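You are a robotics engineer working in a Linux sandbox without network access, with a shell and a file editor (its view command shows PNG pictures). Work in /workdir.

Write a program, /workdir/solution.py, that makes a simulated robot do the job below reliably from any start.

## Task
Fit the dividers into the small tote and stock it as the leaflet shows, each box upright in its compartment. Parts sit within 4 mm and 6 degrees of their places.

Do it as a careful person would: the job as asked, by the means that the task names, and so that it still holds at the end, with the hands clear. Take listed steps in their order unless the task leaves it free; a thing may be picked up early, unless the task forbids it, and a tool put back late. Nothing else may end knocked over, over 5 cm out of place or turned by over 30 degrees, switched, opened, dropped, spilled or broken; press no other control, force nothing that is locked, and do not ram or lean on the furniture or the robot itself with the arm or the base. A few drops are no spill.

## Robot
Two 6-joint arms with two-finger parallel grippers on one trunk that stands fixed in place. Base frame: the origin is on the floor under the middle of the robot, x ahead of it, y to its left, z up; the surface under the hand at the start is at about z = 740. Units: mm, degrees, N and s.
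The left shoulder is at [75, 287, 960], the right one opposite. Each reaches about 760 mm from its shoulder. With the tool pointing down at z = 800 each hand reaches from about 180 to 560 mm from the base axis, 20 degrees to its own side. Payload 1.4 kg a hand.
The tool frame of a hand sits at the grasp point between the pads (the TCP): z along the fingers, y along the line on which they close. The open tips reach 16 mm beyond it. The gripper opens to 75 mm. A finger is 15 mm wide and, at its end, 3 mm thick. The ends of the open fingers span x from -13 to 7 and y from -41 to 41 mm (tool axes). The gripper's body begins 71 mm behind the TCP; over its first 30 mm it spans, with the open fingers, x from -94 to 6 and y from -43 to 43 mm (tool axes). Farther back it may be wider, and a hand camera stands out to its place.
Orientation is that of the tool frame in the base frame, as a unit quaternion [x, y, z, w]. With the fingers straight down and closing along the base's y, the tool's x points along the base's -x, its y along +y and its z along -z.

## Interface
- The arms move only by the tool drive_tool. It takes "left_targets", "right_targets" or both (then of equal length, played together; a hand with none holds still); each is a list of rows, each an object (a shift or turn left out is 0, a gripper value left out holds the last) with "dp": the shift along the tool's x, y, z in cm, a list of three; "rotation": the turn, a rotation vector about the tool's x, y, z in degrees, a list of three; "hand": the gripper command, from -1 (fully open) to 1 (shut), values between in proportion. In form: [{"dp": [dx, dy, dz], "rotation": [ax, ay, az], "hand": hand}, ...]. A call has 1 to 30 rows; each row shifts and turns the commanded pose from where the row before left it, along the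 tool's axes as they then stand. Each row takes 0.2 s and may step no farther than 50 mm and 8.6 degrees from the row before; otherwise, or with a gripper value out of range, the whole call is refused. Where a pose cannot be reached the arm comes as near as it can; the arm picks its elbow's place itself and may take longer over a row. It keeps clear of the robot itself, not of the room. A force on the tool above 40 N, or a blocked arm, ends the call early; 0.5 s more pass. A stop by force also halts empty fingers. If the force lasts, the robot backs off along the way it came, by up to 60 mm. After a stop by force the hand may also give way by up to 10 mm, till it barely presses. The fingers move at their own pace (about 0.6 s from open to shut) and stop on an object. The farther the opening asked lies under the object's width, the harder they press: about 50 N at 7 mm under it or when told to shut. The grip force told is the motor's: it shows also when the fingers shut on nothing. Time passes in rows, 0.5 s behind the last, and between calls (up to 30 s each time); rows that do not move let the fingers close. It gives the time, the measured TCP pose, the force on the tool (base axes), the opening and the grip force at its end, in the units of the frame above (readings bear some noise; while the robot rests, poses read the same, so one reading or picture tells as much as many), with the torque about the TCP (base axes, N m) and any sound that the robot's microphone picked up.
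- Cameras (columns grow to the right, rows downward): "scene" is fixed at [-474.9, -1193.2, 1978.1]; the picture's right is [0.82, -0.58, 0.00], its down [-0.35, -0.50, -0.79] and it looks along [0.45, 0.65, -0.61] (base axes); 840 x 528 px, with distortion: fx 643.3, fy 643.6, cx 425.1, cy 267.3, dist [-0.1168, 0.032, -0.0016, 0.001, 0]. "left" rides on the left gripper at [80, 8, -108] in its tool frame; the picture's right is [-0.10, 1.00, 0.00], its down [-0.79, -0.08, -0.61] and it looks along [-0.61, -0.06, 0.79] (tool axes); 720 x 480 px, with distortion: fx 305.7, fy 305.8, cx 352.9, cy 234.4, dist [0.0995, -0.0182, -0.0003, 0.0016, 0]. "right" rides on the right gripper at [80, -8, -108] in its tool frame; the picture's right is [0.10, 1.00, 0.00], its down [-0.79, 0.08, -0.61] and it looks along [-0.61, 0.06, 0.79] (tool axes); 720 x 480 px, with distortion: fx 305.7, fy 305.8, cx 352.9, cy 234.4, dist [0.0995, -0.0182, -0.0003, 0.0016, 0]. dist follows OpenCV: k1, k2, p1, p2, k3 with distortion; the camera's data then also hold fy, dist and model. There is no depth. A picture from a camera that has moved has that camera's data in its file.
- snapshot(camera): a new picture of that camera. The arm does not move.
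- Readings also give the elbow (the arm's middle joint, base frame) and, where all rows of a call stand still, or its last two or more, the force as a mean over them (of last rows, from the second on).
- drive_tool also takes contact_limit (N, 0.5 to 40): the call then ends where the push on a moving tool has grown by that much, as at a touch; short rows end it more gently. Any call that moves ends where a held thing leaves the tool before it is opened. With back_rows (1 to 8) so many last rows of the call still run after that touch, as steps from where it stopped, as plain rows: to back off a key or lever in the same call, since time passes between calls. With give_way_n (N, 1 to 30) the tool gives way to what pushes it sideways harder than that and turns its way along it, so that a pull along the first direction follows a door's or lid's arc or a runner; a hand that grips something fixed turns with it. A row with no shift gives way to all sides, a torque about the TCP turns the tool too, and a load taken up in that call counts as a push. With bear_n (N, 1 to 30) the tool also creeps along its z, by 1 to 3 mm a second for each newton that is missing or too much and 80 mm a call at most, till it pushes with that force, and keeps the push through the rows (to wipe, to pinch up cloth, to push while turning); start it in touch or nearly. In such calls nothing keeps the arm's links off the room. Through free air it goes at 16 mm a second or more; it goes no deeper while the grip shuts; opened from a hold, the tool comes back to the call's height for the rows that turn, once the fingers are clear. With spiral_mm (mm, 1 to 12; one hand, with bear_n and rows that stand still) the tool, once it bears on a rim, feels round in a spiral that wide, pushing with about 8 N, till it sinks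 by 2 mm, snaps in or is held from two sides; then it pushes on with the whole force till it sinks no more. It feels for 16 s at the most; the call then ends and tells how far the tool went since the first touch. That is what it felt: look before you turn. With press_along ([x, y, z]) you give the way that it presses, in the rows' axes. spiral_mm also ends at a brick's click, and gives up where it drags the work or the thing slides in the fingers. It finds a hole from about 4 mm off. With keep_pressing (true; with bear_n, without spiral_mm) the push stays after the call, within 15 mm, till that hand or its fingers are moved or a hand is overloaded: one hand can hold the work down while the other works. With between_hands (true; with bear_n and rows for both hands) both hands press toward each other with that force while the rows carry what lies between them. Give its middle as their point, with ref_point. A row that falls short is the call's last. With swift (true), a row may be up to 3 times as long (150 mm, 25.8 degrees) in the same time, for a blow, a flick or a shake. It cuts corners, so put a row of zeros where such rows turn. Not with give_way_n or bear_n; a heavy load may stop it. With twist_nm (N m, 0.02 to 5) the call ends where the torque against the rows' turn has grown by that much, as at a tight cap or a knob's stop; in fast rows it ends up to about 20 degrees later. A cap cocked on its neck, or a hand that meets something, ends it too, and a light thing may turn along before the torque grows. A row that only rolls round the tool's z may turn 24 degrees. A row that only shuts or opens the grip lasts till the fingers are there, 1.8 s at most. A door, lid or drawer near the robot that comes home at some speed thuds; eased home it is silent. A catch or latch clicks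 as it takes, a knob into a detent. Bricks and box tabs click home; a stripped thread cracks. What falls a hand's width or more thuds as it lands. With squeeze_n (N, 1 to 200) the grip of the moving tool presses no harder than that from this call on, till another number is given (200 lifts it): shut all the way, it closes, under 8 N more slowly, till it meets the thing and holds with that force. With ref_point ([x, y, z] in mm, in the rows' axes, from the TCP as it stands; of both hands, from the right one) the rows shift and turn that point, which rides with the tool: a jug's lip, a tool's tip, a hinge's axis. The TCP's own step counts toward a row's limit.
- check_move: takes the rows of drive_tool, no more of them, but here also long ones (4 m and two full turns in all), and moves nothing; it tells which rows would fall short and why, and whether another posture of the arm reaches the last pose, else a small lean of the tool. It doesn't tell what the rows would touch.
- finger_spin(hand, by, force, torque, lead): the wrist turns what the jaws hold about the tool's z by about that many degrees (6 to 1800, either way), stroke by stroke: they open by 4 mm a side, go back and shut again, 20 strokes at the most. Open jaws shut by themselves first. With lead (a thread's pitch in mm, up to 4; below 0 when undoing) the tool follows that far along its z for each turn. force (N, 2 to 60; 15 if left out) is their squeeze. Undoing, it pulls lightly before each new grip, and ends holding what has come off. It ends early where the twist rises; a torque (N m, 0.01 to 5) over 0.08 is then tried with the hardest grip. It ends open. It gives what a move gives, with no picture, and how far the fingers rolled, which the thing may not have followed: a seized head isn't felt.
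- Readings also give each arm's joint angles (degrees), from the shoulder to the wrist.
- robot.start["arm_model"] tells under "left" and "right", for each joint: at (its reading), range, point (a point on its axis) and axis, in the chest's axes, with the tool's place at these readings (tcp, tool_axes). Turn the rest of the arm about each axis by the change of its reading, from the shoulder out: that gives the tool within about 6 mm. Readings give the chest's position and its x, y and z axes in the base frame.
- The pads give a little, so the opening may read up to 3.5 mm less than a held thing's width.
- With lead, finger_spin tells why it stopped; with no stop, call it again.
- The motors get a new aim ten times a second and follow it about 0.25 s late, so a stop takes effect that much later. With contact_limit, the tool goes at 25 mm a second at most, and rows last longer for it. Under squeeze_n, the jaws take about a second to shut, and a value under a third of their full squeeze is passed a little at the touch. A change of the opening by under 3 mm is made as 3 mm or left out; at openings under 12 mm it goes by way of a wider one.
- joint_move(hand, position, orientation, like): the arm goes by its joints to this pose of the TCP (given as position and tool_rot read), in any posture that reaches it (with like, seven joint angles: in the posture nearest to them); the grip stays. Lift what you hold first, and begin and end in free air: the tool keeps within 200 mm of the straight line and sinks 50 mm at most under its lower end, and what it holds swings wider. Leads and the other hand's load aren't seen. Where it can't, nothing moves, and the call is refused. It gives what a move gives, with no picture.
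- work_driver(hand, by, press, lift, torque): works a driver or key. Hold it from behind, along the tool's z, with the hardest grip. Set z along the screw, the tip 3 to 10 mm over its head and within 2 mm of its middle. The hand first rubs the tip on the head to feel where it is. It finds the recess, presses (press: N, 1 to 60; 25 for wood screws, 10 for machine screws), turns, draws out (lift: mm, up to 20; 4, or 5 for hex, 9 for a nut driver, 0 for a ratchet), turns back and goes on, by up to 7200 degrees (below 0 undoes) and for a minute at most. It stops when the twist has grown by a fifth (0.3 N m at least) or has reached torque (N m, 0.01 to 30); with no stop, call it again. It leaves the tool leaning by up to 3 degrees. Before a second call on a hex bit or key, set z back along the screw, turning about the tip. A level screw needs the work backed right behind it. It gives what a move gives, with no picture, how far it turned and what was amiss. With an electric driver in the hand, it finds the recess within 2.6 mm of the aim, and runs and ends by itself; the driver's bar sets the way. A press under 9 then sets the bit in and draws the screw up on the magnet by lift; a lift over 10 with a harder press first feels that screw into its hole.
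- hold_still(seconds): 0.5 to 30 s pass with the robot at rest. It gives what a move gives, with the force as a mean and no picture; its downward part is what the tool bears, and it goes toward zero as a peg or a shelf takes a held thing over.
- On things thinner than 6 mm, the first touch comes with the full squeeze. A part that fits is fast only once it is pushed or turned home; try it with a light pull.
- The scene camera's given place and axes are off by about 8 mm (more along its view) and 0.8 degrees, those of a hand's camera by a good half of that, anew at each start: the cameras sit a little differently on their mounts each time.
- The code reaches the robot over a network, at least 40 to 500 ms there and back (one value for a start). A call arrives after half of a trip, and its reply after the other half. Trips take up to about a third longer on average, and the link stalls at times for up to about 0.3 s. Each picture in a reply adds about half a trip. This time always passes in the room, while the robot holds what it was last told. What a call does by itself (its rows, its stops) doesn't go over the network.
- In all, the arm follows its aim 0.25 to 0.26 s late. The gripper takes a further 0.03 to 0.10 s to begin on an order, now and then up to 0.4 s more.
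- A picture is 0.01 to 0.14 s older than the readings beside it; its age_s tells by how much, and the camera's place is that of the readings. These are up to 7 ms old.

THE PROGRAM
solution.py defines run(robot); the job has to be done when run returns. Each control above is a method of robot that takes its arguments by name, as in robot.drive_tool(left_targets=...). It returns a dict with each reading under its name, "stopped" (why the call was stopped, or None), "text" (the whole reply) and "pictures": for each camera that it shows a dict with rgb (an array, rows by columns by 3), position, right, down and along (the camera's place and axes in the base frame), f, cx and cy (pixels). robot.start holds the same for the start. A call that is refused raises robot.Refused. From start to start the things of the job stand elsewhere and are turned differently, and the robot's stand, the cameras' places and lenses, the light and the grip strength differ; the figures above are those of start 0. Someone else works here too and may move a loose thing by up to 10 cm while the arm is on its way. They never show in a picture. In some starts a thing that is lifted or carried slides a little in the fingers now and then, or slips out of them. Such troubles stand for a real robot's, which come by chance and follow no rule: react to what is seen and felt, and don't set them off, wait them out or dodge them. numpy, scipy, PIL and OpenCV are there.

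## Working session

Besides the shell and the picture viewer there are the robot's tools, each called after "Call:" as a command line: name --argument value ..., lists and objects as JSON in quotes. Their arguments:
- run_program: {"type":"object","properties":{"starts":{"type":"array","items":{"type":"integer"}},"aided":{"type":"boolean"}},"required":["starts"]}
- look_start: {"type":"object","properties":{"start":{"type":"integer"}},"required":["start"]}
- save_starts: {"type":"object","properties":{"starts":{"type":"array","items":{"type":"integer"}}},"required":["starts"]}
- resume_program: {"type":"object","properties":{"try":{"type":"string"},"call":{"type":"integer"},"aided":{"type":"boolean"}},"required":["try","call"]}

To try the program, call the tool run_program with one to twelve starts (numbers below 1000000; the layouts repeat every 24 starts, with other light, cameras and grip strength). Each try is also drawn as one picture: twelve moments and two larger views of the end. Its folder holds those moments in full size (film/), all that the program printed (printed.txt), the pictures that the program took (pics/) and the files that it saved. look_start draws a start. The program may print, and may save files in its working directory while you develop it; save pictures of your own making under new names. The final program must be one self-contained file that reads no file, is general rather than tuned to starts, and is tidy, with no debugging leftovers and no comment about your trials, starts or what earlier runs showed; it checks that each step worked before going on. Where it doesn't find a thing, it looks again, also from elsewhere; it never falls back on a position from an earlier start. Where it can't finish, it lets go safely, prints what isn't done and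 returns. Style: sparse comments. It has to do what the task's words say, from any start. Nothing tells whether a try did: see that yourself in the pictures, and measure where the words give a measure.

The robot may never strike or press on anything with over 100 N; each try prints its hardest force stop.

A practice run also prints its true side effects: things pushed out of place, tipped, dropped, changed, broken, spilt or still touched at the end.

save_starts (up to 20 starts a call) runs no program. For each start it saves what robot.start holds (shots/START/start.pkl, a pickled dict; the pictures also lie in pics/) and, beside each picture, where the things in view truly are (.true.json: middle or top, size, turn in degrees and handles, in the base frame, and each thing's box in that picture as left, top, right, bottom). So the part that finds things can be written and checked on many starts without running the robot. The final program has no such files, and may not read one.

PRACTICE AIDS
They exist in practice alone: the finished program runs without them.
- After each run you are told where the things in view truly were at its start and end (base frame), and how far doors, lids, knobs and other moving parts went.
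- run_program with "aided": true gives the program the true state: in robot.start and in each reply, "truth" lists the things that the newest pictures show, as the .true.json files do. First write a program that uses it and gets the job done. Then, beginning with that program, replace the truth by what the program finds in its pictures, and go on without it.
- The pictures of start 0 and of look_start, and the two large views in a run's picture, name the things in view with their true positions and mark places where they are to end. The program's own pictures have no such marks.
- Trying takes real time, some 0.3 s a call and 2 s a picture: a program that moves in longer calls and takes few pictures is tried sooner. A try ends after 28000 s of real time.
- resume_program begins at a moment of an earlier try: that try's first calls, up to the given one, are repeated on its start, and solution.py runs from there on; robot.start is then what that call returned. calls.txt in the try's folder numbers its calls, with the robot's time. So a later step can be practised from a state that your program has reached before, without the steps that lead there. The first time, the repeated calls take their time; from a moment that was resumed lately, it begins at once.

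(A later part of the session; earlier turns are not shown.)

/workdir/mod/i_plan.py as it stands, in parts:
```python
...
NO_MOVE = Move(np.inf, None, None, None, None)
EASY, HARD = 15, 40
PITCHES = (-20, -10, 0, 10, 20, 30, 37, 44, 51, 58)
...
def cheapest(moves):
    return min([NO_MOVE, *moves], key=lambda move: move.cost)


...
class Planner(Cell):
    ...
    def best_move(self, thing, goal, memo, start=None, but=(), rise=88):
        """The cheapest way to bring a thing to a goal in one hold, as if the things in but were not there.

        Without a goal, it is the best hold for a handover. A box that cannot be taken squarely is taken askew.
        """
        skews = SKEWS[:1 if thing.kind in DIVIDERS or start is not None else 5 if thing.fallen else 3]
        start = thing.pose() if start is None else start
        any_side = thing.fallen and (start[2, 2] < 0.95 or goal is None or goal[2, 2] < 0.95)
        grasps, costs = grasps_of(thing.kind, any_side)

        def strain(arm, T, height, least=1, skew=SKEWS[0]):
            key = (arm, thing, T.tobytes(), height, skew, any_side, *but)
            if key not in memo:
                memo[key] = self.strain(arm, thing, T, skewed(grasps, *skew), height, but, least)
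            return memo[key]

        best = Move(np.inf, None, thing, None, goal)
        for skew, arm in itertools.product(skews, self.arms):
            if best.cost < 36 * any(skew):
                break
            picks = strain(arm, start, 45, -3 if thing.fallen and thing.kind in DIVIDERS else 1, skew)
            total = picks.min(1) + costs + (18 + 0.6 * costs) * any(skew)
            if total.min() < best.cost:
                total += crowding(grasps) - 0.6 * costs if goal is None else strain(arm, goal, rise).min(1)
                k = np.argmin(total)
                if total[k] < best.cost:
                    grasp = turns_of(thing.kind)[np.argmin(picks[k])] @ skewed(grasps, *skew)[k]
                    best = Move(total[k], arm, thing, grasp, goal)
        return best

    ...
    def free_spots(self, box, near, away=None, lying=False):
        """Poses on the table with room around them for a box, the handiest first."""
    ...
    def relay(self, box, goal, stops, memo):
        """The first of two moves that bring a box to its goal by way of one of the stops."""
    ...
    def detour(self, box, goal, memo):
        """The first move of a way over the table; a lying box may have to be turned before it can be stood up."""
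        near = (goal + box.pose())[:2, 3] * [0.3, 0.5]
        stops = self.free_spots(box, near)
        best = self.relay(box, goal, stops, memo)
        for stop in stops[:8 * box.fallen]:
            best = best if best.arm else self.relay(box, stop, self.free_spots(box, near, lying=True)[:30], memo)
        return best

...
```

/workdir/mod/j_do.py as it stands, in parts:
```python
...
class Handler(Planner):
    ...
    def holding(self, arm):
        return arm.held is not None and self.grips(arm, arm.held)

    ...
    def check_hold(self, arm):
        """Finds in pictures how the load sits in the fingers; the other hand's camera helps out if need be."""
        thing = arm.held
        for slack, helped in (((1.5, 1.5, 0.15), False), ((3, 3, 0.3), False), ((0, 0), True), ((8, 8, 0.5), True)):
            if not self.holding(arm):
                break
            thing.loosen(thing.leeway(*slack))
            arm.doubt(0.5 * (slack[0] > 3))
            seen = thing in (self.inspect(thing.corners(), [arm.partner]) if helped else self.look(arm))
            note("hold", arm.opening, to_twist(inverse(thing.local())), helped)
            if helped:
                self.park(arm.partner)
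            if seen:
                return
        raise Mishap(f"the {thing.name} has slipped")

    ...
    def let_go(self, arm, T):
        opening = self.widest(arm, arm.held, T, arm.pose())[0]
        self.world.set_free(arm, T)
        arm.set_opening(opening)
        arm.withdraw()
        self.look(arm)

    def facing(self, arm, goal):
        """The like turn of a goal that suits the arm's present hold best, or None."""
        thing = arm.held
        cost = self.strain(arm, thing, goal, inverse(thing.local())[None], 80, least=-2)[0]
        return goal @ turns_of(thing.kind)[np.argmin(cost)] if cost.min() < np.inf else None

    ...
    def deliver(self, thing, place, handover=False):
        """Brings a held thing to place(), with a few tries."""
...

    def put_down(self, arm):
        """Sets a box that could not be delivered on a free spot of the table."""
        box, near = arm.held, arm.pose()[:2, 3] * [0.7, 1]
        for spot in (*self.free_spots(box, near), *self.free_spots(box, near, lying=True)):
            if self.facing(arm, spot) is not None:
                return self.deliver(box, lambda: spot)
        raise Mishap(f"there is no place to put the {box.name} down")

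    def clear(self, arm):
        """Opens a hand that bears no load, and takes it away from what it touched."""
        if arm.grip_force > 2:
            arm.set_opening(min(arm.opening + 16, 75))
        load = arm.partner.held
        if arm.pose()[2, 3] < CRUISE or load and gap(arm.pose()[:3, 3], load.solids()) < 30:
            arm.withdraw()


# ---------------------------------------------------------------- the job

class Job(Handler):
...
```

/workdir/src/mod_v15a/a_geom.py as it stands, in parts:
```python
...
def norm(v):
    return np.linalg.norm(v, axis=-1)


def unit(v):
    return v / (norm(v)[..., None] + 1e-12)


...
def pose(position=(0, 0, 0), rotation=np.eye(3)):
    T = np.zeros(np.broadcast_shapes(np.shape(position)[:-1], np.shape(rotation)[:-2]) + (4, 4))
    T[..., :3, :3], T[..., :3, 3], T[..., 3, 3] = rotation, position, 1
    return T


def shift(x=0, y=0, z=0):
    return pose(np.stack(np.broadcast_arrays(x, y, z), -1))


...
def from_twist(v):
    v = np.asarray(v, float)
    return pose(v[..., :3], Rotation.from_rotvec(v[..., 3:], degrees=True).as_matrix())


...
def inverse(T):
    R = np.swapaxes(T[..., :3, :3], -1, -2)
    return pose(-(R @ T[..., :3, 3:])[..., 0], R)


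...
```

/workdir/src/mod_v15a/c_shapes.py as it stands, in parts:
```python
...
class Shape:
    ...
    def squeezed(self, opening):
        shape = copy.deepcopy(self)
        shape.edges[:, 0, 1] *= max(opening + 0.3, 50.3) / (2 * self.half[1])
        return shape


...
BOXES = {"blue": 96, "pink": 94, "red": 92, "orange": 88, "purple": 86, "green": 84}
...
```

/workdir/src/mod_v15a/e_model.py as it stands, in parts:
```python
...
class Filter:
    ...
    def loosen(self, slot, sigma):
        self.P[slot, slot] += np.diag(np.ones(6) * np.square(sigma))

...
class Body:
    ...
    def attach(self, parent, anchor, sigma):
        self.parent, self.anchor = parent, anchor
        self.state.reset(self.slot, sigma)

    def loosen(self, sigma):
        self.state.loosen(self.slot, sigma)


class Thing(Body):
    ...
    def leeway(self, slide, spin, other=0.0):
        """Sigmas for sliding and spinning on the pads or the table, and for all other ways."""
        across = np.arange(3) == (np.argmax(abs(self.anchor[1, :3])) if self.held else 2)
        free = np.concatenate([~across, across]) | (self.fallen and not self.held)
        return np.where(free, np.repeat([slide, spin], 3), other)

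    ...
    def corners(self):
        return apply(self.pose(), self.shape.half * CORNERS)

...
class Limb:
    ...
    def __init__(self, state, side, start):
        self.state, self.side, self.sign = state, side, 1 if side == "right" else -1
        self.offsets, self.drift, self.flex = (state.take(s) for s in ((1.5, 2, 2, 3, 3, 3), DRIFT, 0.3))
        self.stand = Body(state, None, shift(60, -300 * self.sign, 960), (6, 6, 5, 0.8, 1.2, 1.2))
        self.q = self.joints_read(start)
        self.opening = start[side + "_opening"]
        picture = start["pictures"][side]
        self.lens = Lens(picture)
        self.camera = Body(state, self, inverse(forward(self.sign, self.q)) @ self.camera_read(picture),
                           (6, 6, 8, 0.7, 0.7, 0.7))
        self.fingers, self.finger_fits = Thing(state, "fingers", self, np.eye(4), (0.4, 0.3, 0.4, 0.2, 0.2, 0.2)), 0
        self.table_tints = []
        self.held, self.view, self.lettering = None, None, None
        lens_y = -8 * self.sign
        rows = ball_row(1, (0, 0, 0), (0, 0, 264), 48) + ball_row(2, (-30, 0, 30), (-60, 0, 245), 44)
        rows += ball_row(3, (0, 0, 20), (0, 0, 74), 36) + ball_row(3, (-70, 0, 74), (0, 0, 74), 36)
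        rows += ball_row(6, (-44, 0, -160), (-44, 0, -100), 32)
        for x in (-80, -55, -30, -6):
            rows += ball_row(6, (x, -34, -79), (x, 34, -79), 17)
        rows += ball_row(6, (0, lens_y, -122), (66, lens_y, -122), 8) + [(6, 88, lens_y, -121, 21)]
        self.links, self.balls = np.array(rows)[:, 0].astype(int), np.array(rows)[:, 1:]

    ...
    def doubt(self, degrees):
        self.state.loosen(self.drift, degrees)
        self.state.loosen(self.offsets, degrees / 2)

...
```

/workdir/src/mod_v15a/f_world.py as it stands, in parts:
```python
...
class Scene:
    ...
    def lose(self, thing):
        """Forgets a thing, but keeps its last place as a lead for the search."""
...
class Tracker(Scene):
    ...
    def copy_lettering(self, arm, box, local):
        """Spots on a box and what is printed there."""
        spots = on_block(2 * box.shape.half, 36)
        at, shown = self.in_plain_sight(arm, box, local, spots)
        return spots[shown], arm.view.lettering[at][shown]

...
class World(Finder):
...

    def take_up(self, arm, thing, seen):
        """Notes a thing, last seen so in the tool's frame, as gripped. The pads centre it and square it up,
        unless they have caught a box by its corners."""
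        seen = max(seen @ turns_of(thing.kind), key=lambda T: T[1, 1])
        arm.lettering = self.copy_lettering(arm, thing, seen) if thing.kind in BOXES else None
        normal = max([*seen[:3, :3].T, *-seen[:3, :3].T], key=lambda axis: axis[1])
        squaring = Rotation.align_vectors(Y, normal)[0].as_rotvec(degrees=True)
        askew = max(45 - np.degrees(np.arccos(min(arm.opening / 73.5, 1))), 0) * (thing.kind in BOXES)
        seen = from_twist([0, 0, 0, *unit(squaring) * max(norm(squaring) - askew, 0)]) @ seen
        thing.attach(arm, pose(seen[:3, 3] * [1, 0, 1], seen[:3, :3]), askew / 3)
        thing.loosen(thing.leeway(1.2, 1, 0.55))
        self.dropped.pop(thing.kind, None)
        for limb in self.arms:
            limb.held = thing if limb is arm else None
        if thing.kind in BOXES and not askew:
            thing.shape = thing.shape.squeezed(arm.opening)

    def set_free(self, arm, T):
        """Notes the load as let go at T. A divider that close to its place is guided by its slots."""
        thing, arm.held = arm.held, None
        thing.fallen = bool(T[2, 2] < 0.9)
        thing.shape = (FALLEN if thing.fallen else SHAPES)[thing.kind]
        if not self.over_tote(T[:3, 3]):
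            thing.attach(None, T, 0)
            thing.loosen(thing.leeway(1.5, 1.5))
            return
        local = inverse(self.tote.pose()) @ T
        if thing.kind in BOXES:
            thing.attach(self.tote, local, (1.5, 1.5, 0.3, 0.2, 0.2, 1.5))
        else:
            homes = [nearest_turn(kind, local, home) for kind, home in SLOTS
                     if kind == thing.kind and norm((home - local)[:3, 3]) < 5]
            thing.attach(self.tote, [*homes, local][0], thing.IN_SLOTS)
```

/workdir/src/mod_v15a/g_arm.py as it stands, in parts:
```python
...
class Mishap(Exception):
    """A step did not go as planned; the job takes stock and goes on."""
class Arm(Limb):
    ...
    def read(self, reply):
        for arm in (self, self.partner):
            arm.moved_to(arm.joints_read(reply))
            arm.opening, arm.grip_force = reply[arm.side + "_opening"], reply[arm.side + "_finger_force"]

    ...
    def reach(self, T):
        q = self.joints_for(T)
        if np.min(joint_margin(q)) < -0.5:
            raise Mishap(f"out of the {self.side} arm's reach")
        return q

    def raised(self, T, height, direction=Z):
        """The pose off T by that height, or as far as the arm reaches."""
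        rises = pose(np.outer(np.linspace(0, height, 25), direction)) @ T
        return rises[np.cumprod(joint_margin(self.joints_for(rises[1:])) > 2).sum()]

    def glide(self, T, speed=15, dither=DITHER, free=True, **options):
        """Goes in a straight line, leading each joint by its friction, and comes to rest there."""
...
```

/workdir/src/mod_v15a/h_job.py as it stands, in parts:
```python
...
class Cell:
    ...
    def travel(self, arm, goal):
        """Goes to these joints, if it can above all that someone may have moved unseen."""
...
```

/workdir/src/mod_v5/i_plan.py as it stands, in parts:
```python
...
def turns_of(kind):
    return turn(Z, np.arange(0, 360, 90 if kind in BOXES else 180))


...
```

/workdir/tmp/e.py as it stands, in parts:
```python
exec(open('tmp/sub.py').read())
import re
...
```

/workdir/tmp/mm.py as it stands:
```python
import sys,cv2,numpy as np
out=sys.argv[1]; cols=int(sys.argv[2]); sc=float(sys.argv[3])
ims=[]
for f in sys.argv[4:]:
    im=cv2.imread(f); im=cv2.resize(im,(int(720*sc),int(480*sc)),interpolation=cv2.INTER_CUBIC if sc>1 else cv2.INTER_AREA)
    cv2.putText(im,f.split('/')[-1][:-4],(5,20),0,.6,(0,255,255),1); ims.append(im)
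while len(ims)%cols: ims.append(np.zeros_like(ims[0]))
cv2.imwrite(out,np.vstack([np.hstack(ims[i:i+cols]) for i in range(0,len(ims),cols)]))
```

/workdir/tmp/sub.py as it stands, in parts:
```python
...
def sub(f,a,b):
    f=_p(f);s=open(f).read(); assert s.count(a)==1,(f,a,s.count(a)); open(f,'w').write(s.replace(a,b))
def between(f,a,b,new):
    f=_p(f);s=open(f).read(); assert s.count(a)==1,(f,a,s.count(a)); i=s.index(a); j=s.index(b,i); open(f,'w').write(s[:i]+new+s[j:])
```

```bash
cd /workdir/runs/033_start0 && sed -n '/^\[ 42\]/,/^\[ 57\]/p' log.txt | cut -c1-180; python ../../tmp/mm.py ../../tmp/m.png 3 0.75 v044.jpg v045.jpg v046.jpg v047.jpg v049.jpg v051.jpg
```

```text
[ 42]   see r 2.1 pin1.00 ora1.00 ora0.86 red0.92 tot1.00 gre0.92 blu0.82 lon0.83 lea0.97 lon0.71
[ 42] TEST pick 2 green right 30.17 grasp y axis [-0.31 -0.95  0.  ] [-13.31   4.33 -24.  ] to [ 530.   -335.    766.    -57.13   76.23   57.13]
[ 43]   see r 0.7 pur0.90 pur0.87 ora0.95 gre0.94
[ 44]   see r 0.9 pur0.58 pur0.95 ora0.78 gre0.89
[ 44]         review purple 0.58 0.58 26 0.58 0.58 [ 0. -0. -0. -0.  0.  0.] False False
[ 44]         review purple 0.58 0.58 26 0.58 0.58 [ 0. -0. -0. -0.  0.  0.] False False
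[ 45]   see r 0.6 pur0.79 ora0.69 gre0.75
[ 45] steer 0.23 [-0.27  0.42  0.48 -0.23 -0.12 -0.03]
[ 45] grip 60.6
[ 46]   see r 1.8 pur0.76 pur0.84 ora0.92 gre*1.00
[ 46]         lettering 600 0.71 -0.01 [-16.5  -1.    8.6  -0.4  14.9  -0. ] True
[ 46] hold 51.9 [  38.45   -1.21  -30.77   -7.01 -104.67   -9.97] False
[ 47]   see r 1.9 pur0.69 pur0.98 ora1.00 gre*1.00
[ 47]         lettering 600 0.66 0.65 [-0.3 -0.2 -0.3 -0.   0.1 -0. ] True
[ 47] hold 51.9 [  38.74   -0.98  -30.46   -6.99 -104.74  -10.  ] False
[ 48]   see r 1.1 pur0.67 pur0.98 ora0.97 gre*1.00
[ 48]         lettering 600 0.69 0.65 [-1.5  0.2 -1.8  0.   0.9 -0.4] True
[ 48] steer 1.0 [-0.99 -1.53  3.71 -0.12  0.95  0.22]
[ 49]   see r 2.5 pur0.65 pur0.98 ora1.00 gre*1.00
[ 49]         lettering 600 0.68 0.68 [-0.1  0.1 -0.1 -0.1  0.1 -0.1] True
[ 49] steer 0.57 [ 0.91 -0.02  1.61  0.02  0.13  0.08]
[ 50]   see r 1.8 pur0.71 pur1.00 ora0.94 gre*1.00
[ 50]         lettering 600 0.69 0.68 [ 0.   0.1  0.1 -0.1  0.1 -0.1] True
[ 50] steer 0.52 [ 1.37  0.07  0.03 -0.08  0.09  0.04]
[ 51]   see r 1.0 pur0.82 pur0.96 ora0.89 gre*1.00
[ 51]         lettering 600 0.7 0.7 [-0.  -0.  -0.2 -0.  -0.  -0. ] True
[ 51] steer 11.72 [ -5.12   4.34 -22.47  -1.18   0.04  -0.26]
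[ 51] RETRY <run_path>.Mishap: the green box does not go down to its place
[ 52]   see r 1.9 pur0.45 pur0.98 ora1.00 gre*1.00
[ 52]         lettering 600 0.69 0.68 [-0.5  0.  -0.3  0.1 -0.1 -0. ] True
[ 52]         review purple 0.45 0.12 30 0.82 0.85 [ 7.2  5.2  0.   0.   0.  -6.5] True False
[ 52]         review purple 0.45 0.12 30 0.75 0.77 [ 7.4  5.4  0.   0.   0.  -7.1] True False
[ 52] hold 51.9 [  41.35   -1.19  -27.94   -6.32 -105.65   -9.78] False
[ 53]   see r 2.0 pur0.79 pur0.98 ora1.00 gre*1.00
[ 53]         lettering 600 0.7 0.69 [-0.2 -0.  -0.  -0.  -0.2 -0.3] True
[ 53] hold 51.9 [  41.48   -1.09  -27.98   -6.08 -105.41   -9.62] False
[ 54]   see r 1.3 pur0.72 pur1.00 ora1.00 gre*1.00
[ 54]         lettering 600 0.75 0.74 [-0.3  0.  -0.3 -0.  -0.  -0.1] True
[ 54] steer 0.46 [ 0.69  0.11  1.26 -0.14 -0.01  0.04]
[ 55]   see r 0.9 pur0.80 pur0.97 ora0.99 gre*1.00
[ 55]         lettering 600 0.69 0.68 [ 0.   0.   0.1 -0.  -0.1 -0.1] True
[ 55] steer 0.48 [-0.16 -1.09  1.2   0.25 -0.21 -0.07]
[ 56]   see r 1.0 pur0.81 pur0.95 ora0.86 gre*1.00
[ 56]         lettering 600 0.7 0.69 [ 0.4 -0.  -0.1  0.  -0.4 -0.1] True
[ 56] steer 11.28 [ -5.7    5.7  -21.46  -1.27  -0.57  -0.33]
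[ 56] RETRY <run_path>.Mishap: the green box does not go down to its place
[ 57]   see r 1.5 pur0.43 pur0.98 ora1.00 gre*1.00
```

View /workdir/tmp/m.png

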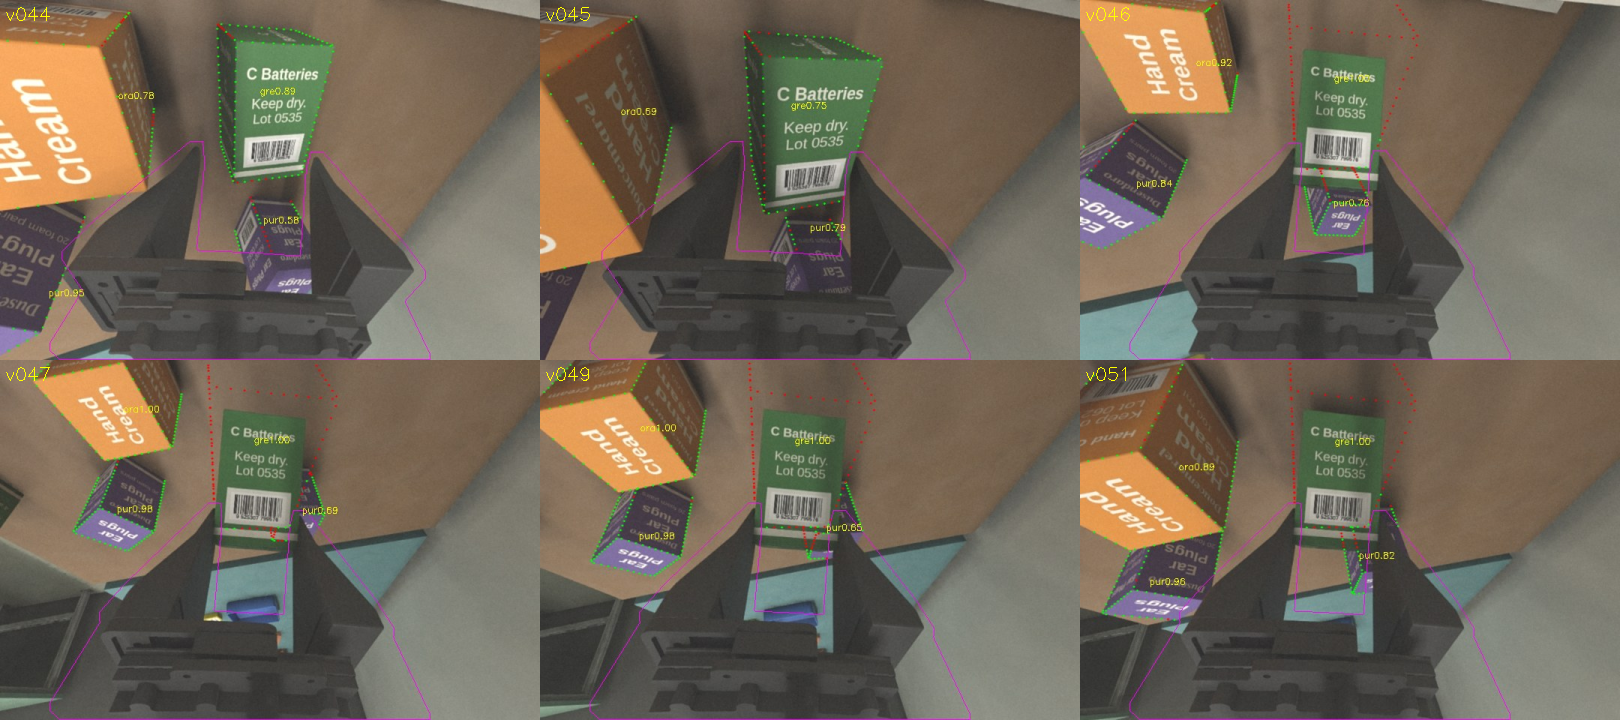

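```bash
cd /workdir && sed -n '92,366p' mod/f_world.py
```

```text
    """Follows the known things and the arms from picture to picture."""

    def covered(self, arm):
        return arm.lens.cover([part for limb in self.arms for part in limb.outline(arm.camera)], 5)

    def develop(self, arm, picture):
        """The view of a picture; the table in it is told by its colour against the grey of the gripper."""
        rgb, covered = picture["rgb"] + 1.0, self.covered(arm)
        grey = rgb[-80:][covered[-80:]].mean(0)
        expected = TABLE_TINT * grey / grey[1]
        spots = apply(inverse(arm.camera.pose()), grid(range(200, 620, 6), range(-560, 560, 6), [TABLE]))
        at, clear = arm.lens.locate(spots, covered)
        colours = rgb[at][clear]
        gains = np.log(colours / expected)
        colours = colours[(abs(gains - gains[:, 1:2]) < 0.1).all(1)]
        if len(colours) > 300:
            arm.table_tints.append(np.median(colours, 0))
        return View(rgb, arm.lens, covered, np.median(arm.table_tints or [expected], 0))

    def in_sight(self, arm, view, things):
        """The edge points of each thing that nothing hides."""
        camera, solids, sights = arm.camera.pose(), self.solids(), {}
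        for thing in things:
            points = apply(thing.pose(), thing.shape.edges[:, 0])
            seen = apply(inverse(camera), points)
            nearest, farthest = thing.shape.ranges.T
            clear = view.lens.locate(seen, view.covered)[1] & (norm(seen) > nearest) & (norm(seen) < farthest)
            if clear.any():
                clear[clear] = ~hidden(camera[:3, 3], points[clear], solids)
            if clear.sum() >= 12:
                sights[thing] = thing.shape.edges[clear]
        return sights

    @staticmethod
    def relative(arm, thing):
        """A thing's pose in the camera's frame, and the rates of its twist by the state."""
        T = thing.pose()
        return inverse(arm.camera.pose()) @ T, adjoint(inverse(T)) @ (thing.jacobian() - arm.camera.jacobian())

    def tinted(self, arm, view, thing, skin, tint=None):
        """Which of these points of a thing are in sight, and which have its tint."""
        T, camera = thing.pose(), arm.camera.pose()
        at, loom = view.sample(inverse(camera) @ T, skin)
        covered = hidden(camera[:3, 3], apply(T, skin[:, 0]), self.solids(but=[thing]))
        return (loom > 0) & ~covered, view.tints[tint or thing.shape.tint][at]

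    def agreement(self, arm, view, *things):
        """The share of these things' edge points that agree with the picture, in all and for the worst direction,
        and how many of the points the picture tells apart."""
        sights = self.in_sight(arm, view, things)
        if not sights:
            return 0, 0, 0
        lead = things[0].pose()
        T = inverse(arm.camera.pose()) @ lead
        edges = np.concatenate([moved_edges(inverse(lead) @ thing.pose(), rows) for thing, rows in sights.items()])
        agree, axis = abs(view.edge_offsets(T, edges, 2)[0]) < 0.9, abs(edges[:, 1]).argmax(1)
        axes = range(2 if things[-1].rides else 3)  # upright edges in the tote lie in the dark
        return (agree.mean(), min([agree[axis == k].mean() for k in axes if sum(axis == k) >= 8], default=1),
                len(np.unique(view.lens.pixels(apply(T, edges[:, 0])) // 2.5, axis=0)))

    def align(self, arm, view, sights):
        """Searches coarsely wherever the state is too uncertain for the fine fit to catch."""
        P = self.state.P.copy()
        relations = {thing: self.relative(arm, thing) for thing in sights}
        rates = {thing: view.edge_offsets(T, thinned(sights[thing], 20), 2)[1] @ J
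                 for thing, (T, J) in relations.items()}

        def blur(thing):
            return np.sqrt(np.mean(np.sum(rates[thing] @ P * rates[thing], 1)).clip(0))

        standing = [thing for thing in sights if not thing.held]
        for group in [standing] * (len(standing) > 1) + [[thing] for thing in sights]:
            lead = min(group, key=blur)
            if blur(lead) < 1.3 or sum(len(sights[thing]) for thing in group) < 20:
                continue
            T, J = self.relative(arm, lead)
            S = J @ P @ J.T + 1e-4 * np.eye(6)
            root = np.linalg.cholesky(S)
            edges = thinned(np.concatenate([moved_edges(inverse(lead.pose()) @ thing.pose(), sights[thing])
                                            for thing in group]), 140)
            tops = [(view.tints[thing.shape.tint], apply(inverse(lead.pose()) @ thing.pose(), thing.shape.top[::3]))
                    for thing in group if thing.kind in BOXES and not (thing.fallen or thing.held) and blur(lead) > 5]

            def score(v, tolerance):
                poses = T @ from_twist(v @ root.T)
                total = view.edge_score(poses, edges, tolerance) - 0.1 * (v ** 2).sum(1)
                for tint, points in tops:
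                    at, clear = view.lens.locate(apply(poses, points), view.covered)
                    total += (clear * (tint[at] - 0.6)).mean(1) * 0.5 * len(edges) / len(group)
                return total

            count = int(np.clip(150 * blur(lead), 400, 3000))
            best = climb(score, RNG.normal(size=(2 * count, 6)) * 1.3, np.full(6, 0.5), min(3 * blur(lead), 16), count)
            found, gain = T @ from_twist(root @ best), P @ J.T @ np.linalg.inv(S)
            for _ in range(2):
                self.state.x += gain @ to_twist(inverse(self.relative(arm, lead)[0]) @ found)
            P -= gain @ J @ P

    def track(self, arm, view, things, least=0.5, search=True):
        """An iterated Kalman update from those of the things whose edges agree with the picture."""
        state, prior = self.state, self.state.x.copy()
        if search:
            self.align(arm, view, self.in_sight(arm, view, things))
        sights = self.in_sight(arm, view, things)
        agreement = {}
        for reach in (5, 4, 3, 3, 2, 2):
            rates, weights, pulls = [], [], []
            for thing, edges in sights.items():
                T, J = self.relative(arm, thing)
                offsets, slopes = view.edge_offsets(T, edges, reach)
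                agreement[thing] = np.mean(abs(offsets) < 0.45 * reach)
                if agreement[thing] > (least if reach == 2 else 0.4):
                    trust = 100 / max(len(edges), 40) * min(1, 300 / norm(T[:3, 3])) ** 2
                    w = trust * (abs(offsets) < 50) / (1 + (3 * offsets / reach) ** 2) ** 2
                    rates.append(J)
                    weights.append(slopes.T * w @ slopes @ J)
                    pulls.append(slopes.T @ (w * offsets))
            if not rates:
                state.x[:] = prior
                return agreement
            J, HJ = np.vstack(rates), np.vstack(weights)
            gain = np.linalg.solve((np.eye(len(J)) + HJ @ state.P @ J.T).T, J @ state.P).T
            state.x[:] = prior + gain @ (np.concatenate(pulls) + HJ @ (state.x - prior))
        state.P -= gain @ HJ @ state.P
        state.P[:] = (state.P + state.P.T) / 2
        return agreement

    def uncertainty(self, arm):
        """By how many mm the camera may miss the best known thing."""
        rates = [self.relative(arm, thing)[1][:3] for thing in self.things if not thing.parent]
        return min([np.sqrt(np.trace(J @ self.state.P @ J.T)) for J in rates], default=99)

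    def locate(self, arm, view):
        """Tracks all things; where most of them disagree, again with ever less trust in the arm."""
        before = self.state.copy()
        for slack in (0, 0, 0.4, 1.2):
            arm.doubt(slack)
            for thing in self.things * (not self.surveyed):
                thing.loosen(thing.leeway(4 * slack, 2 * slack))
            shares = self.track(arm, view, self.things)
            groups = collections.defaultdict(list)
            for thing in shares:
                if not thing.held:
                    groups[thing.parent or (thing.kind if thing.kind in DIVIDERS else thing)].append(thing)
            fits = [self.agreement(arm, view, *group) for group in groups.values()]
            votes = [share > 0.65 for share, _, count in fits if count >= 25]
            self.notes.append(("locate", slack, votes, slack > 0))
            if sum(votes) >= max(len(votes) / 2, 2) or not slack and len(votes) <= 1 + sum(votes):
                return shares
            self.state.restore(before)
        return self.track(arm, view, self.things) if self.uncertainty(arm) < 4 else None

    def review(self, arm, view, thing):
        """Fits a thing afresh, with all that rides on it, if it seems to have shifted; returns their agreements."""
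        family = [thing, *(child for child in self.things if child.parent is thing)]
        share, worst, count = self.agreement(arm, view, *family)
        before, anchor, corners = self.state.copy(), thing.anchor, thing.corners()
        for sigma in thing.freedom() * (count >= 25 and not (share > 0.65 and worst > 0.35)):
            thing.attach(thing.parent, anchor if thing.seated else thing.local(), sigma)
            if thing.held and thing.parent is not arm:
                thing.parent.doubt(0.4)
            self.track(arm, view, family, 0.7)
            new_share, new_worst, new_count = self.agreement(arm, view, *family)
            better = (new_share > 0.72 and new_worst > 0.55 and new_share + new_worst > share + worst + 0.3
                      and new_count > 0.7 * count and (abs(self.state.x[thing.slot]) < 3.3 * np.add(sigma, 0.1)).all())
            sure = better and (norm(thing.corners() - corners).max() < 4 or self.plain(arm, view, thing, 0.5))
            self.notes.append(("review", thing.kind, round(share, 2), round(worst, 2), count, round(new_share, 2), round(new_worst, 2), self.state.x[thing.slot].round(1), better, sure))
            if sure:
                break
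            thing.anchor = anchor
            self.state.restore(before)
        shares = {member: self.agreement(arm, view, *(family if member is thing else [member])) for member in family}
        return {member: share for member, (share, _, count) in shares.items() if count}

    def plain(self, arm, view, thing, rigour=1.0):
        """Whether a fitted thing has its tint, enough of it is in sight, and its edges pin it down."""
        shown, tinted = self.tinted(arm, view, thing, thing.shape.skin)
        edges, camera = self.in_sight(arm, view, [thing]).get(thing), arm.camera.pose()
        shaded = thing.held or thing.seated or thing.kind == "tote" and rigour < 1
        lit = shown & (thing.shape.skin[:, 1] @ thing.pose()[2, :3] > 0.7)
        coloured = 2 * sum(tinted[shown]) > sum(shown) or sum(tinted[lit]) > max(0.65 * sum(lit), 8)
        if edges is None or not (shaded or coloured):
            return False
        offsets, slopes = view.edge_offsets(self.relative(arm, thing)[0], edges, 2)
        slopes = slopes[abs(offsets) < 0.9][:, thing.leeway(1, 1) > 0]
        sigma = np.sqrt(np.trace(np.linalg.inv(slopes.T @ slopes + 1e-3 * np.eye(slopes.shape[1]))[:2, :2]))
        top = apply(thing.pose(), thing.shape.skin[:, 0] if thing.fallen else thing.shape.top)
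        clear = view.lens.locate(apply(inverse(camera), top), view.covered)[1]
        if thing.kind != "tote":
            clear &= ~hidden(camera[:3, 3], top, self.solids(but=[thing]))
        end_hidden = thing.kind in DIVIDERS and not thing.fallen and not clear[[0, 1, -2, -1]].all()
        least = 0.93 if end_hidden else {"tote": 0.4, "leaflet": 0.2}.get(thing.kind, 0.6)
        return (thing.held or clear.mean() >= least * rigour) and sigma * rigour < (3 if thing.fallen else 1.5)

    def absent(self, arm, view, thing):
        """Whether a thing that ought to be in plain view is not there."""
        if thing.held or thing.seated or thing.kind in ("tote", "leaflet") or thing not in self.things:
            return False
        (shown, tinted), count = self.tinted(arm, view, thing, thing.shape.skin), self.agreement(arm, view, thing)[2]
        if thing.fallen and thing.kind in DIVIDERS and count >= 80:
            return True
        return shown.sum() >= 14 and tinted[shown].mean() < 0.25 and count >= 25

    def tell_top(self, arm, view, thing):
        """Weighs the marks of a thing that may have tumbled, and turns its frame over if they lie at the other end."""
        if thing.top_proof < 40 and thing in self.things:
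            (shown, here), (shown_too, there) = (self.tinted(arm, view, thing, thing.shape.marks * mirror)
                                                 for mirror in (1, (1, 1, -1)))
            thing.top_proof += sum(there & shown & shown_too) - sum(here & shown & shown_too)
            self.notes.append(("top", thing.kind, thing.top_proof, sum(shown & shown_too)))
            if thing.top_proof <= -5:
                thing.top_proof, thing.fallen = -thing.top_proof, True
                if thing.held:
                    thing.parent.lettering = None
                thing.attach(thing.parent, thing.local() @ turn(X, 180), thing.leeway(1.5, 1.5, 0.5))

    def tell_shade(self, arm, view, box):
        """Tells red from pink by all pictures of a box so far, since glare pales the red in some."""
        (shown, rose), (_, deep) = (self.tinted(arm, view, box, box.shape.skin, tint) for tint in ("rose", "deep red"))
        box.redness = np.clip(box.redness + (deep - 0.12) @ (shown & rose), -20, 20)
        kind = "red" if box.redness > 0 else "pink"
        if kind != box.kind and abs(box.redness) > 0.5:
            self.notes.append(("SHADE", kind, box.pose()[:3, 3].round(), box.redness))
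            box.anchor = shift(z=(BOXES[kind] - BOXES[box.kind]) / 2) @ box.anchor
            box.kind, box.shape = kind, (FALLEN if box.fallen else SHAPES)[kind]
            box.loosen(box.leeway(2, 1))

    def in_plain_sight(self, arm, box, local, spots):
        """The pixels of spots on a box with this pose in the tool's frame, and which the last picture shows."""
        at, loom = arm.view.sample(inverse(arm.camera.local()) @ local, spots)
        behind = hidden(arm.camera.pose()[:3, 3], apply(arm.pose() @ local, spots[:, 0]),
                        [(T, half + 3) for T, half in self.solids(but=[box])])
        return at, (loom > 0.3 * loom.max(initial=0)) & ~behind

    def copy_lettering(self, arm, box, local):
        """Spots on a box and what is printed there."""
        spots = on_block(2 * box.shape.half, 36)
        at, shown = self.in_plain_sight(arm, box, local, spots)
        return spots[shown], arm.view.lettering[at][shown]

    def match_lettering(self, arm):
        """Finds a held box by its lettering, as it was seen before; False if that does not match."""
        box, (spots, ink) = arm.held, arm.lettering
        shown = RNG.permutation(np.flatnonzero(self.in_plain_sight(arm, box, box.local(), spots)[1]))[:600]
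        if len(shown) < 120:
            return False
        points, ink = spots[shown, 0], unit(ink[shown] - ink[shown].mean())
        back, middle = inverse(arm.camera.local()) @ box.local(), pose(points.mean(0))

        def moves(v):
            return middle @ from_twist(v) @ inverse(middle)

        def likeness(v):
            seen = arm.view.lettering[arm.lens.locate(apply(back @ moves(v), points), arm.view.covered)[0]]
            return unit(seen - seen.mean(1, keepdims=True)) @ ink

        def score(v, _):
            return (likeness(v) - 0.015 * np.log1p(norm(v / box.leeway(1.2, 1, 0.6)) ** 2)
                    - norm(v / box.leeway(np.inf, np.inf, 10)) ** 2)

        crowd = RNG.normal(size=(3000, 6)) * box.leeway(9, 9, 0.3) * RNG.random((3000, 1)) ** 0.7
        best = climb(score, crowd, box.leeway(1.5, 1.5, 0.5), 0, 400, 7)
        match = likeness(best[None])[0]
        self.notes.append(("lettering", len(shown), round(match, 2), round(likeness(0 * best[None])[0], 2), best.round(1), True))
        if match > 0.6:
            box.attach(arm, box.local() @ moves(best), box.leeway(0.5, 0.2, 0.15) if box.aloft else 0.1)
        return match > 0.6


class Finder(Tracker):
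    """Finds things that are new, moved or lost."""

    @staticmethod
    def extent(lens, camera, things):
        return lens.cover([apply(inverse(camera) @ T, half * CORNERS)
```

```bash
cd /workdir && sed -n '545,590p' mod/f_world.py
```

```text
    def see(self, arm, picture):
        """Corrects the arm and the things by one picture, and returns the things that it confirms."""
        arm.moved_to(solve_joints(arm.sign, arm.camera_read(picture) @ inverse(arm.camera.anchor)))
        if not self.calibrated:
            self.album.append((arm, picture, [limb.q for limb in self.arms]))
        return self.interpret(arm, picture)

    def interpret(self, arm, picture):
        arm.view = view = self.develop(arm, picture)
        if arm.finger_fits < 3 and arm.opening > 74:
            view.covered = np.zeros_like(view.covered)
            arm.finger_fits += self.track(arm, view, [arm.fingers], 0.75).get(arm.fingers, 0) > 0.75
            view.covered = self.covered(arm)
        read = [arm.held] if arm.held and arm.lettering and self.match_lettering(arm) else []
        for thing in self.things:
            if not thing.held and not thing.seated:
                thing.loosen(thing.leeway(0.08, 3 / thing.shape.half.max()))
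        shares = self.locate(arm, view)
        if shares is None:
            return {}
        for thing in self.of_kind("tote") + [seen for seen in self.things if seen in shares and seen.kind != "tote"]:
            if thing not in read and (not thing.rides or shares.get(self.tote, 1) > 0.5):
                shares.update(self.review(arm, view, thing))
        if arm.held and arm.held.kind in BOXES and arm.held.aloft and shares.get(arm.held, 0) > 0.8:
            arm.lettering = self.copy_lettering(arm, arm.held, arm.held.local())
        shares.update(dict.fromkeys(read, 1))
        self.discover(arm, view, shares)
        view.camera = arm.camera.pose()
        self.recent = [view, *(old for old in self.recent[:2] if norm((old.camera - view.camera)[:3, 3]) > 50)]
        for thing, share in shares.items():
            if share > 0.6 and thing.shape.tint == "rose" and not thing.parent and thing in self.things:
                self.tell_shade(arm, view, thing)
        for kind in self.missing() * self.surveyed:
            self.seek(arm, view, kind, shares)
        for thing, share in shares.items():
            if share > 0.6:
                thing.misses = 0
                self.tell_top(arm, view, thing)
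            elif share < 0.35 and self.absent(arm, view, thing) and (not thing.rides or shares.get(self.tote, 0) > 0.6):
                thing.misses += 1
                if thing.misses > 1:
                    self.notes.append(("forget", thing.kind, thing.pose()[:3, 3].round(), share))
                    self.lose(thing)
        return {thing: share for thing, share in shares.items() if thing in self.things}

    def leaf_through(self, order):
```

```bash
cd /workdir/runs/033_start8 && sed -n '/^\[163\]/,$p' log.txt | cut -c1-220; python ../../tmp/mm.py ../../tmp/m.png 3 0.75 v163.jpg v164.jpg v165.jpg v166.jpg v167.jpg v168.jpg
```

```text
[163]   see r 0.6 gre1.00 red0.75 blu0.83 pin*1.00
[163]         lettering 600 0.99 0.99 [ 0.1 -0.  -0.   0.1  0.  -0. ] True
[163] steer 0.55 [-0.32 -0.34 -0.12  0.28  0.11  0.17]
[163] down [-0.55  0.02  3.42  0.26  0.2   0.08]
[164]   see r 0.7 ora0.59 gre0.96 red0.98 pur1.00 blu0.87 pin0.97
[164]         review orange 0.59 0.59 29 0.7 0.7 [0.9 4.6 0.  0.  0.  9.6] False False
[164]         review orange 0.59 0.59 29 0.78 0.78 [2.5 6.9 0.  0.  0.  9.5] True False
[164] SET [ 1.13 -0.47 -1.19  0.11  3.06  0.08]
[164] TEST pick 6 pink right 24.85 grasp y axis [-0.31 -0.95  0.  ] [-13.31   4.33   6.85] to [ 455.   -425.    787.      0.      0.     40.81]
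[165]   see r 1.1 red0.72 tot0.94 lon0.73 ora0.98 lea1.00 ora0.94 lon0.76 gre0.76 gre0.68 red0.42 pur0.86 pur0.83 blu0.80 pin0.78
[165]         review red 0.42 0.2 48 0.42 0.2 [-0.  0.  0. -0.  0.  0.] False False
[165]         review red 0.42 0.2 48 0.42 0.2 [-0.  0.  0. -0.  0.  0.] False False
[165]         review blue 0.6 0.4 40 0.8 0.75 [ 0.5 -0.4  0.   0.   0.  -0.2] True True
[166]   see r 1.1 red0.54 tot0.97 lon0.47 lon0.82 gre0.67 red0.67 pur0.69 pur0.98 pin0.75
[166]         review long 0.47 0.37 65 0.73 0.61 [-0.7  5.6  0.   0.   0.   2.1] True False
[166]         review long 0.47 0.37 65 0.77 0.64 [-0.3 18.9  0.   0.   0.   6.2] True False
[166]         review pink 0.45 0.33 94 0.75 0.7 [-1.9  0.5  1.6  0.3 -4.3  1.2] True True
[167]   see r 1.0 red1.00 tot1.00 lon0.69 ora1.00 gre0.67 red0.65 pur0.61 pur0.97 pin0.89
[167]         review purple 0.61 0.61 29 0.61 0.61 [0. 0. 0. 0. 0. 0.] False False
[167]         review purple 0.61 0.61 29 0.61 0.61 [0. 0. 0. 0. 0. 0.] False False
[167]         review pink 0.59 0.55 60 0.77 0.5 [-1.9 -0.4  3.4 -0.3 -0.1 -1.1] False False
[167]         review pink 0.59 0.55 60 0.89 0.56 [ 3.1 -0.3 -4.3 -0.9 -1.9 -1.4] True True
[167] steer 2.32 [ 2.79  0.64 -5.8   1.14 -2.06 -0.6 ]
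[168]   see r 0.9 red0.82 tot1.00 lon0.84 ora1.00 lon0.81 gre0.69 red0.67 pur0.74 pur0.97 pin0.81
[168]         review pink 0.74 0.33 59 0.82 0.5 [ 0.8 -1.5  0.2 -2.4 -1.  -0. ] False False
[168]         review pink 0.74 0.33 59 0.81 0.6 [  1.5   1.4 -36.6  -2.4  -1.   -0. ] True True
[168] MISHAP the pink box is not where it was 
[168] FINAL tote [575.08  45.66 774.86   0.01  -0.04  12.02]
[168] MEMORY 418 cpu 311
```

View /workdir/tmp/m.png

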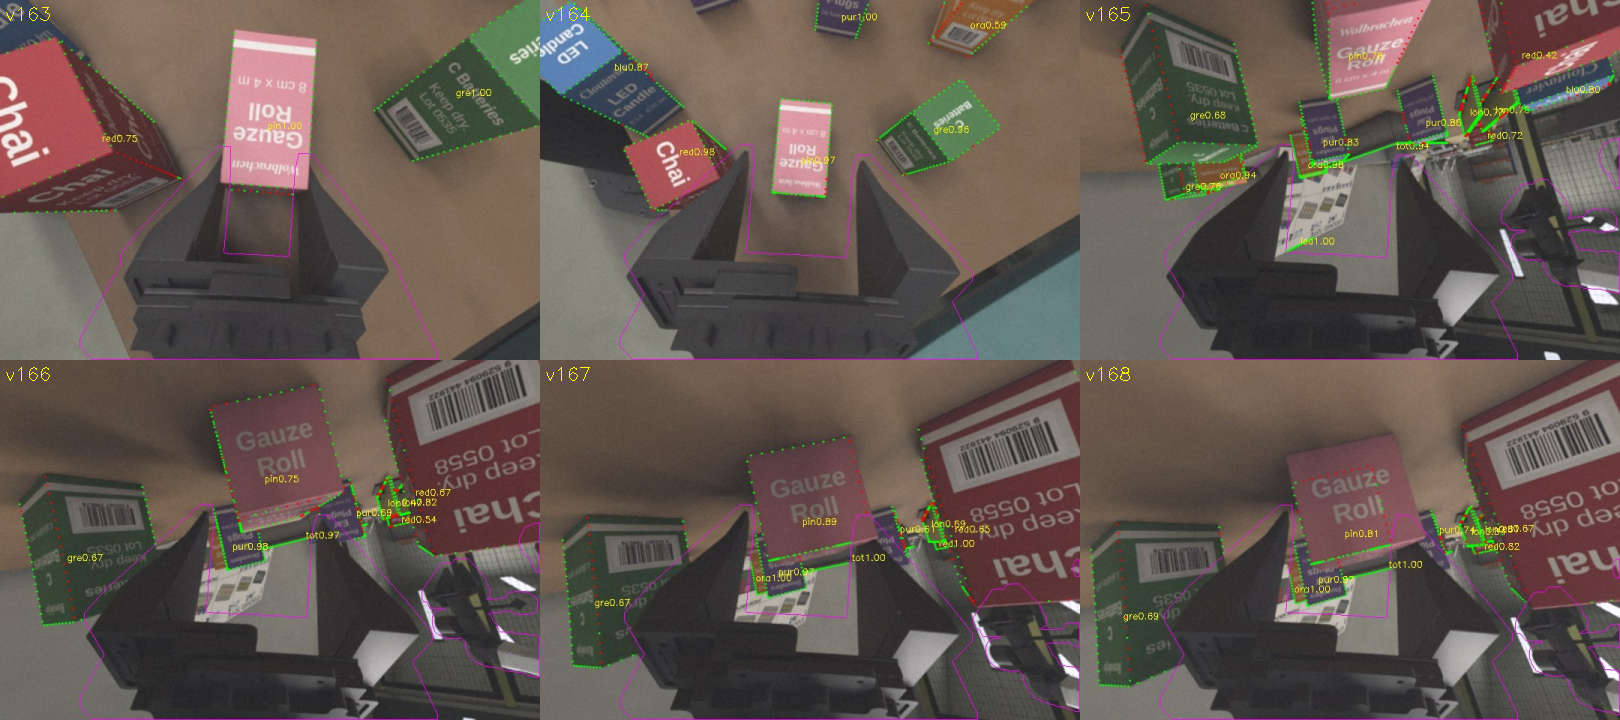

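```bash
cd /workdir && python - <<'E'
exec(open('tmp/sub.py').read())
sub('i_plan','EASY, HARD = 15, 40','EASY, HARD, LAST_RESORT = 15, 40, 90')
sub('i_plan','''            if best.cost < 36 * any(skew):
                break
''','''            risk = (LAST_RESORT if thing.fallen else 18) * any(skew)
            if best.cost < 2 * risk and (not thing.fallen or best.cost < risk):
                break
''')
sub('i_plan','''            total = picks.min(1) + costs + (18 + 0.6 * costs) * any(skew)
''','''            total = picks.min(1) + risk + costs * (1 + 0.6 * any(skew))
''')
sub('i_plan','''            if best.cost < 2 * risk and (not thing.fallen or best.cost < risk):
''','''            if best.cost < risk + 18 * any(skew):
''')
sub('i_plan','''            best = best if best.arm else self.relay(box, stop, self.free_spots(box, near, lying=True)[:30], memo)
''','''            if best.cost > LAST_RESORT:
                best = cheapest([best, self.relay(box, stop, self.free_spots(box, near, lying=True)[:30], memo)])
''')
between('f_world','    def take_up(self','    def set_free(','''    def take_up(self, arm, thing, seen):
        """Notes a thing, last seen so in the tool's frame, as gripped."""
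        seen = max(seen @ turns_of(thing.kind), key=lambda T: T[1, 1])
        arm.lettering = self.copy_lettering(arm, thing, seen) if thing.kind in BOXES else None
        self.dropped.pop(thing.kind, None)
        for limb in self.arms:
            limb.held = thing if limb is arm else None
        self.square_up(arm, seen)

    @staticmethod
    def square_up(arm, local):
        """The pads centre their load and square it up, unless they have caught a box by its corners."""
        thing = arm.held
        normal = max([*local[:3, :3].T, *-local[:3, :3].T], key=lambda axis: axis[1])
        squaring = Rotation.align_vectors(Y, normal)[0].as_rotvec(degrees=True)
        arm.askew = max(45 - np.degrees(np.arccos(min(arm.opening / 73.5, 1))), 0) * (thing.kind in BOXES)
        local = from_twist([0, 0, 0, *unit(squaring) * max(norm(squaring) - arm.askew, 0)]) @ local
        thing.attach(arm, pose(local[:3, 3] * [1, 0, 1], local[:3, :3]), arm.askew / 3)
        thing.loosen(thing.leeway(1.2, 1, 0.55))
        if thing.kind in BOXES and not arm.askew:
            thing.shape = thing.shape.squeezed(arm.opening)

''')
sub('e_model','''        self.held, self.view, self.lettering = None, None, None
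''','''        self.held, self.askew, self.view, self.lettering = None, 0, None, None
''')
sub('j_do','''        thing = arm.held
        for slack, helped in''','''        thing = arm.held
        if arm.askew > 2 and arm.opening < 52.8:
            self.world.square_up(arm, thing.local())
        for slack, helped in''')
between('j_do','    def put_down(self','    def clear(self','''    def put_down(self, arm):
        """Sets a box that could not be delivered on a free spot of the table; roughly, if its hold is in doubt."""
        box, near = arm.held, arm.pose()[:2, 3] * [0.7, 1]
        spots = (*self.free_spots(box, near), *self.free_spots(box, near, lying=True))
        goal = next((goal for spot in spots if (goal := self.facing(arm, spot)) is not None), None)
        if goal is None:
            raise Mishap(f"there is no place to put the {box.name} down")
        tool = goal @ inverse(box.local())
        with contextlib.suppress(Mishap):
            return self.deliver(box, lambda: goal)
        if not self.holding(arm):
            raise Mishap(f"the {box.name} is not seen put down")
        self.travel(arm, arm.reach(arm.raised(tool, 100)))
        arm.glide(shift(z=5) @ tool, 6, free=False)
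        self.focus = goal
        self.let_go(arm, goal)
        self.world.lose(box)

''')
E
python --version; sed -n '61,80p' mod/f_world.py; grep -n "def free_spots" -A14 mod/i_plan.py
```

```text
Python 3.13.15
    def close_survey(self):
        """The table is known to reach as far as the things that stand on it at first."""
        feet = [thing.corners()[:, :2] for thing in self.things if thing.kind in (*BOXES, "tote")]
        if feet and not self.surveyed:
            self.ground, self.surveyed = cv2.convexHull(np.vstack(feet).astype(np.float32)), True

    def forget(self, thing):
        self.things.remove(thing)
        self.state.reset(thing.slot, 0)
        self.state.unused.append(thing.slot)

    def lose(self, thing):
        """Forgets a thing, but keeps its last place as a lead for the search."""
        if thing in self.things:
            self.leads.append((thing.kind, thing.pose()))
            if thing.held or thing.fallen:
                self.dropped.setdefault(thing.kind, thing.pose())
            self.forget(thing)
            self.recent = []

142:    def free_spots(self, box, near, away=None, lying=False):
143-        """Poses on the table with room around them for a box, the handiest first."""
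144-        spots = grid(range(200, 581, 15), range(-560, 501, 15), [TABLE + 10])
145-        spots = spots[self.world.on_ground(spots, 20 + 20 * lying)]
146-        room = gap(spots, self.obstacles(but=[box]))
147-        free = (room > 52 + 18 * lying) & ~self.world.over_tote(spots)
148-        if away is not None:
149-            free &= norm(spots[:, :2] - away) > 230
150-        spots, room = spots[free], room[free]
151-        spots = spots[np.argsort(norm(spots[:, :2] - near) - 3 * room + RNG.uniform(0, 120, len(spots)))][:60]
152-        return (shift(spots[:, 0], spots[:, 1], TABLE + box.shape.half[0 if lying else 2])
153-                @ turn(Z, RNG.uniform(-180, 180, len(spots))) @ turn(Y, 90 * lying))
154-
155-    def relay(self, box, goal, stops, memo):
156-        """The first of two moves that bring a box to its goal by way of one of the stops."""
```

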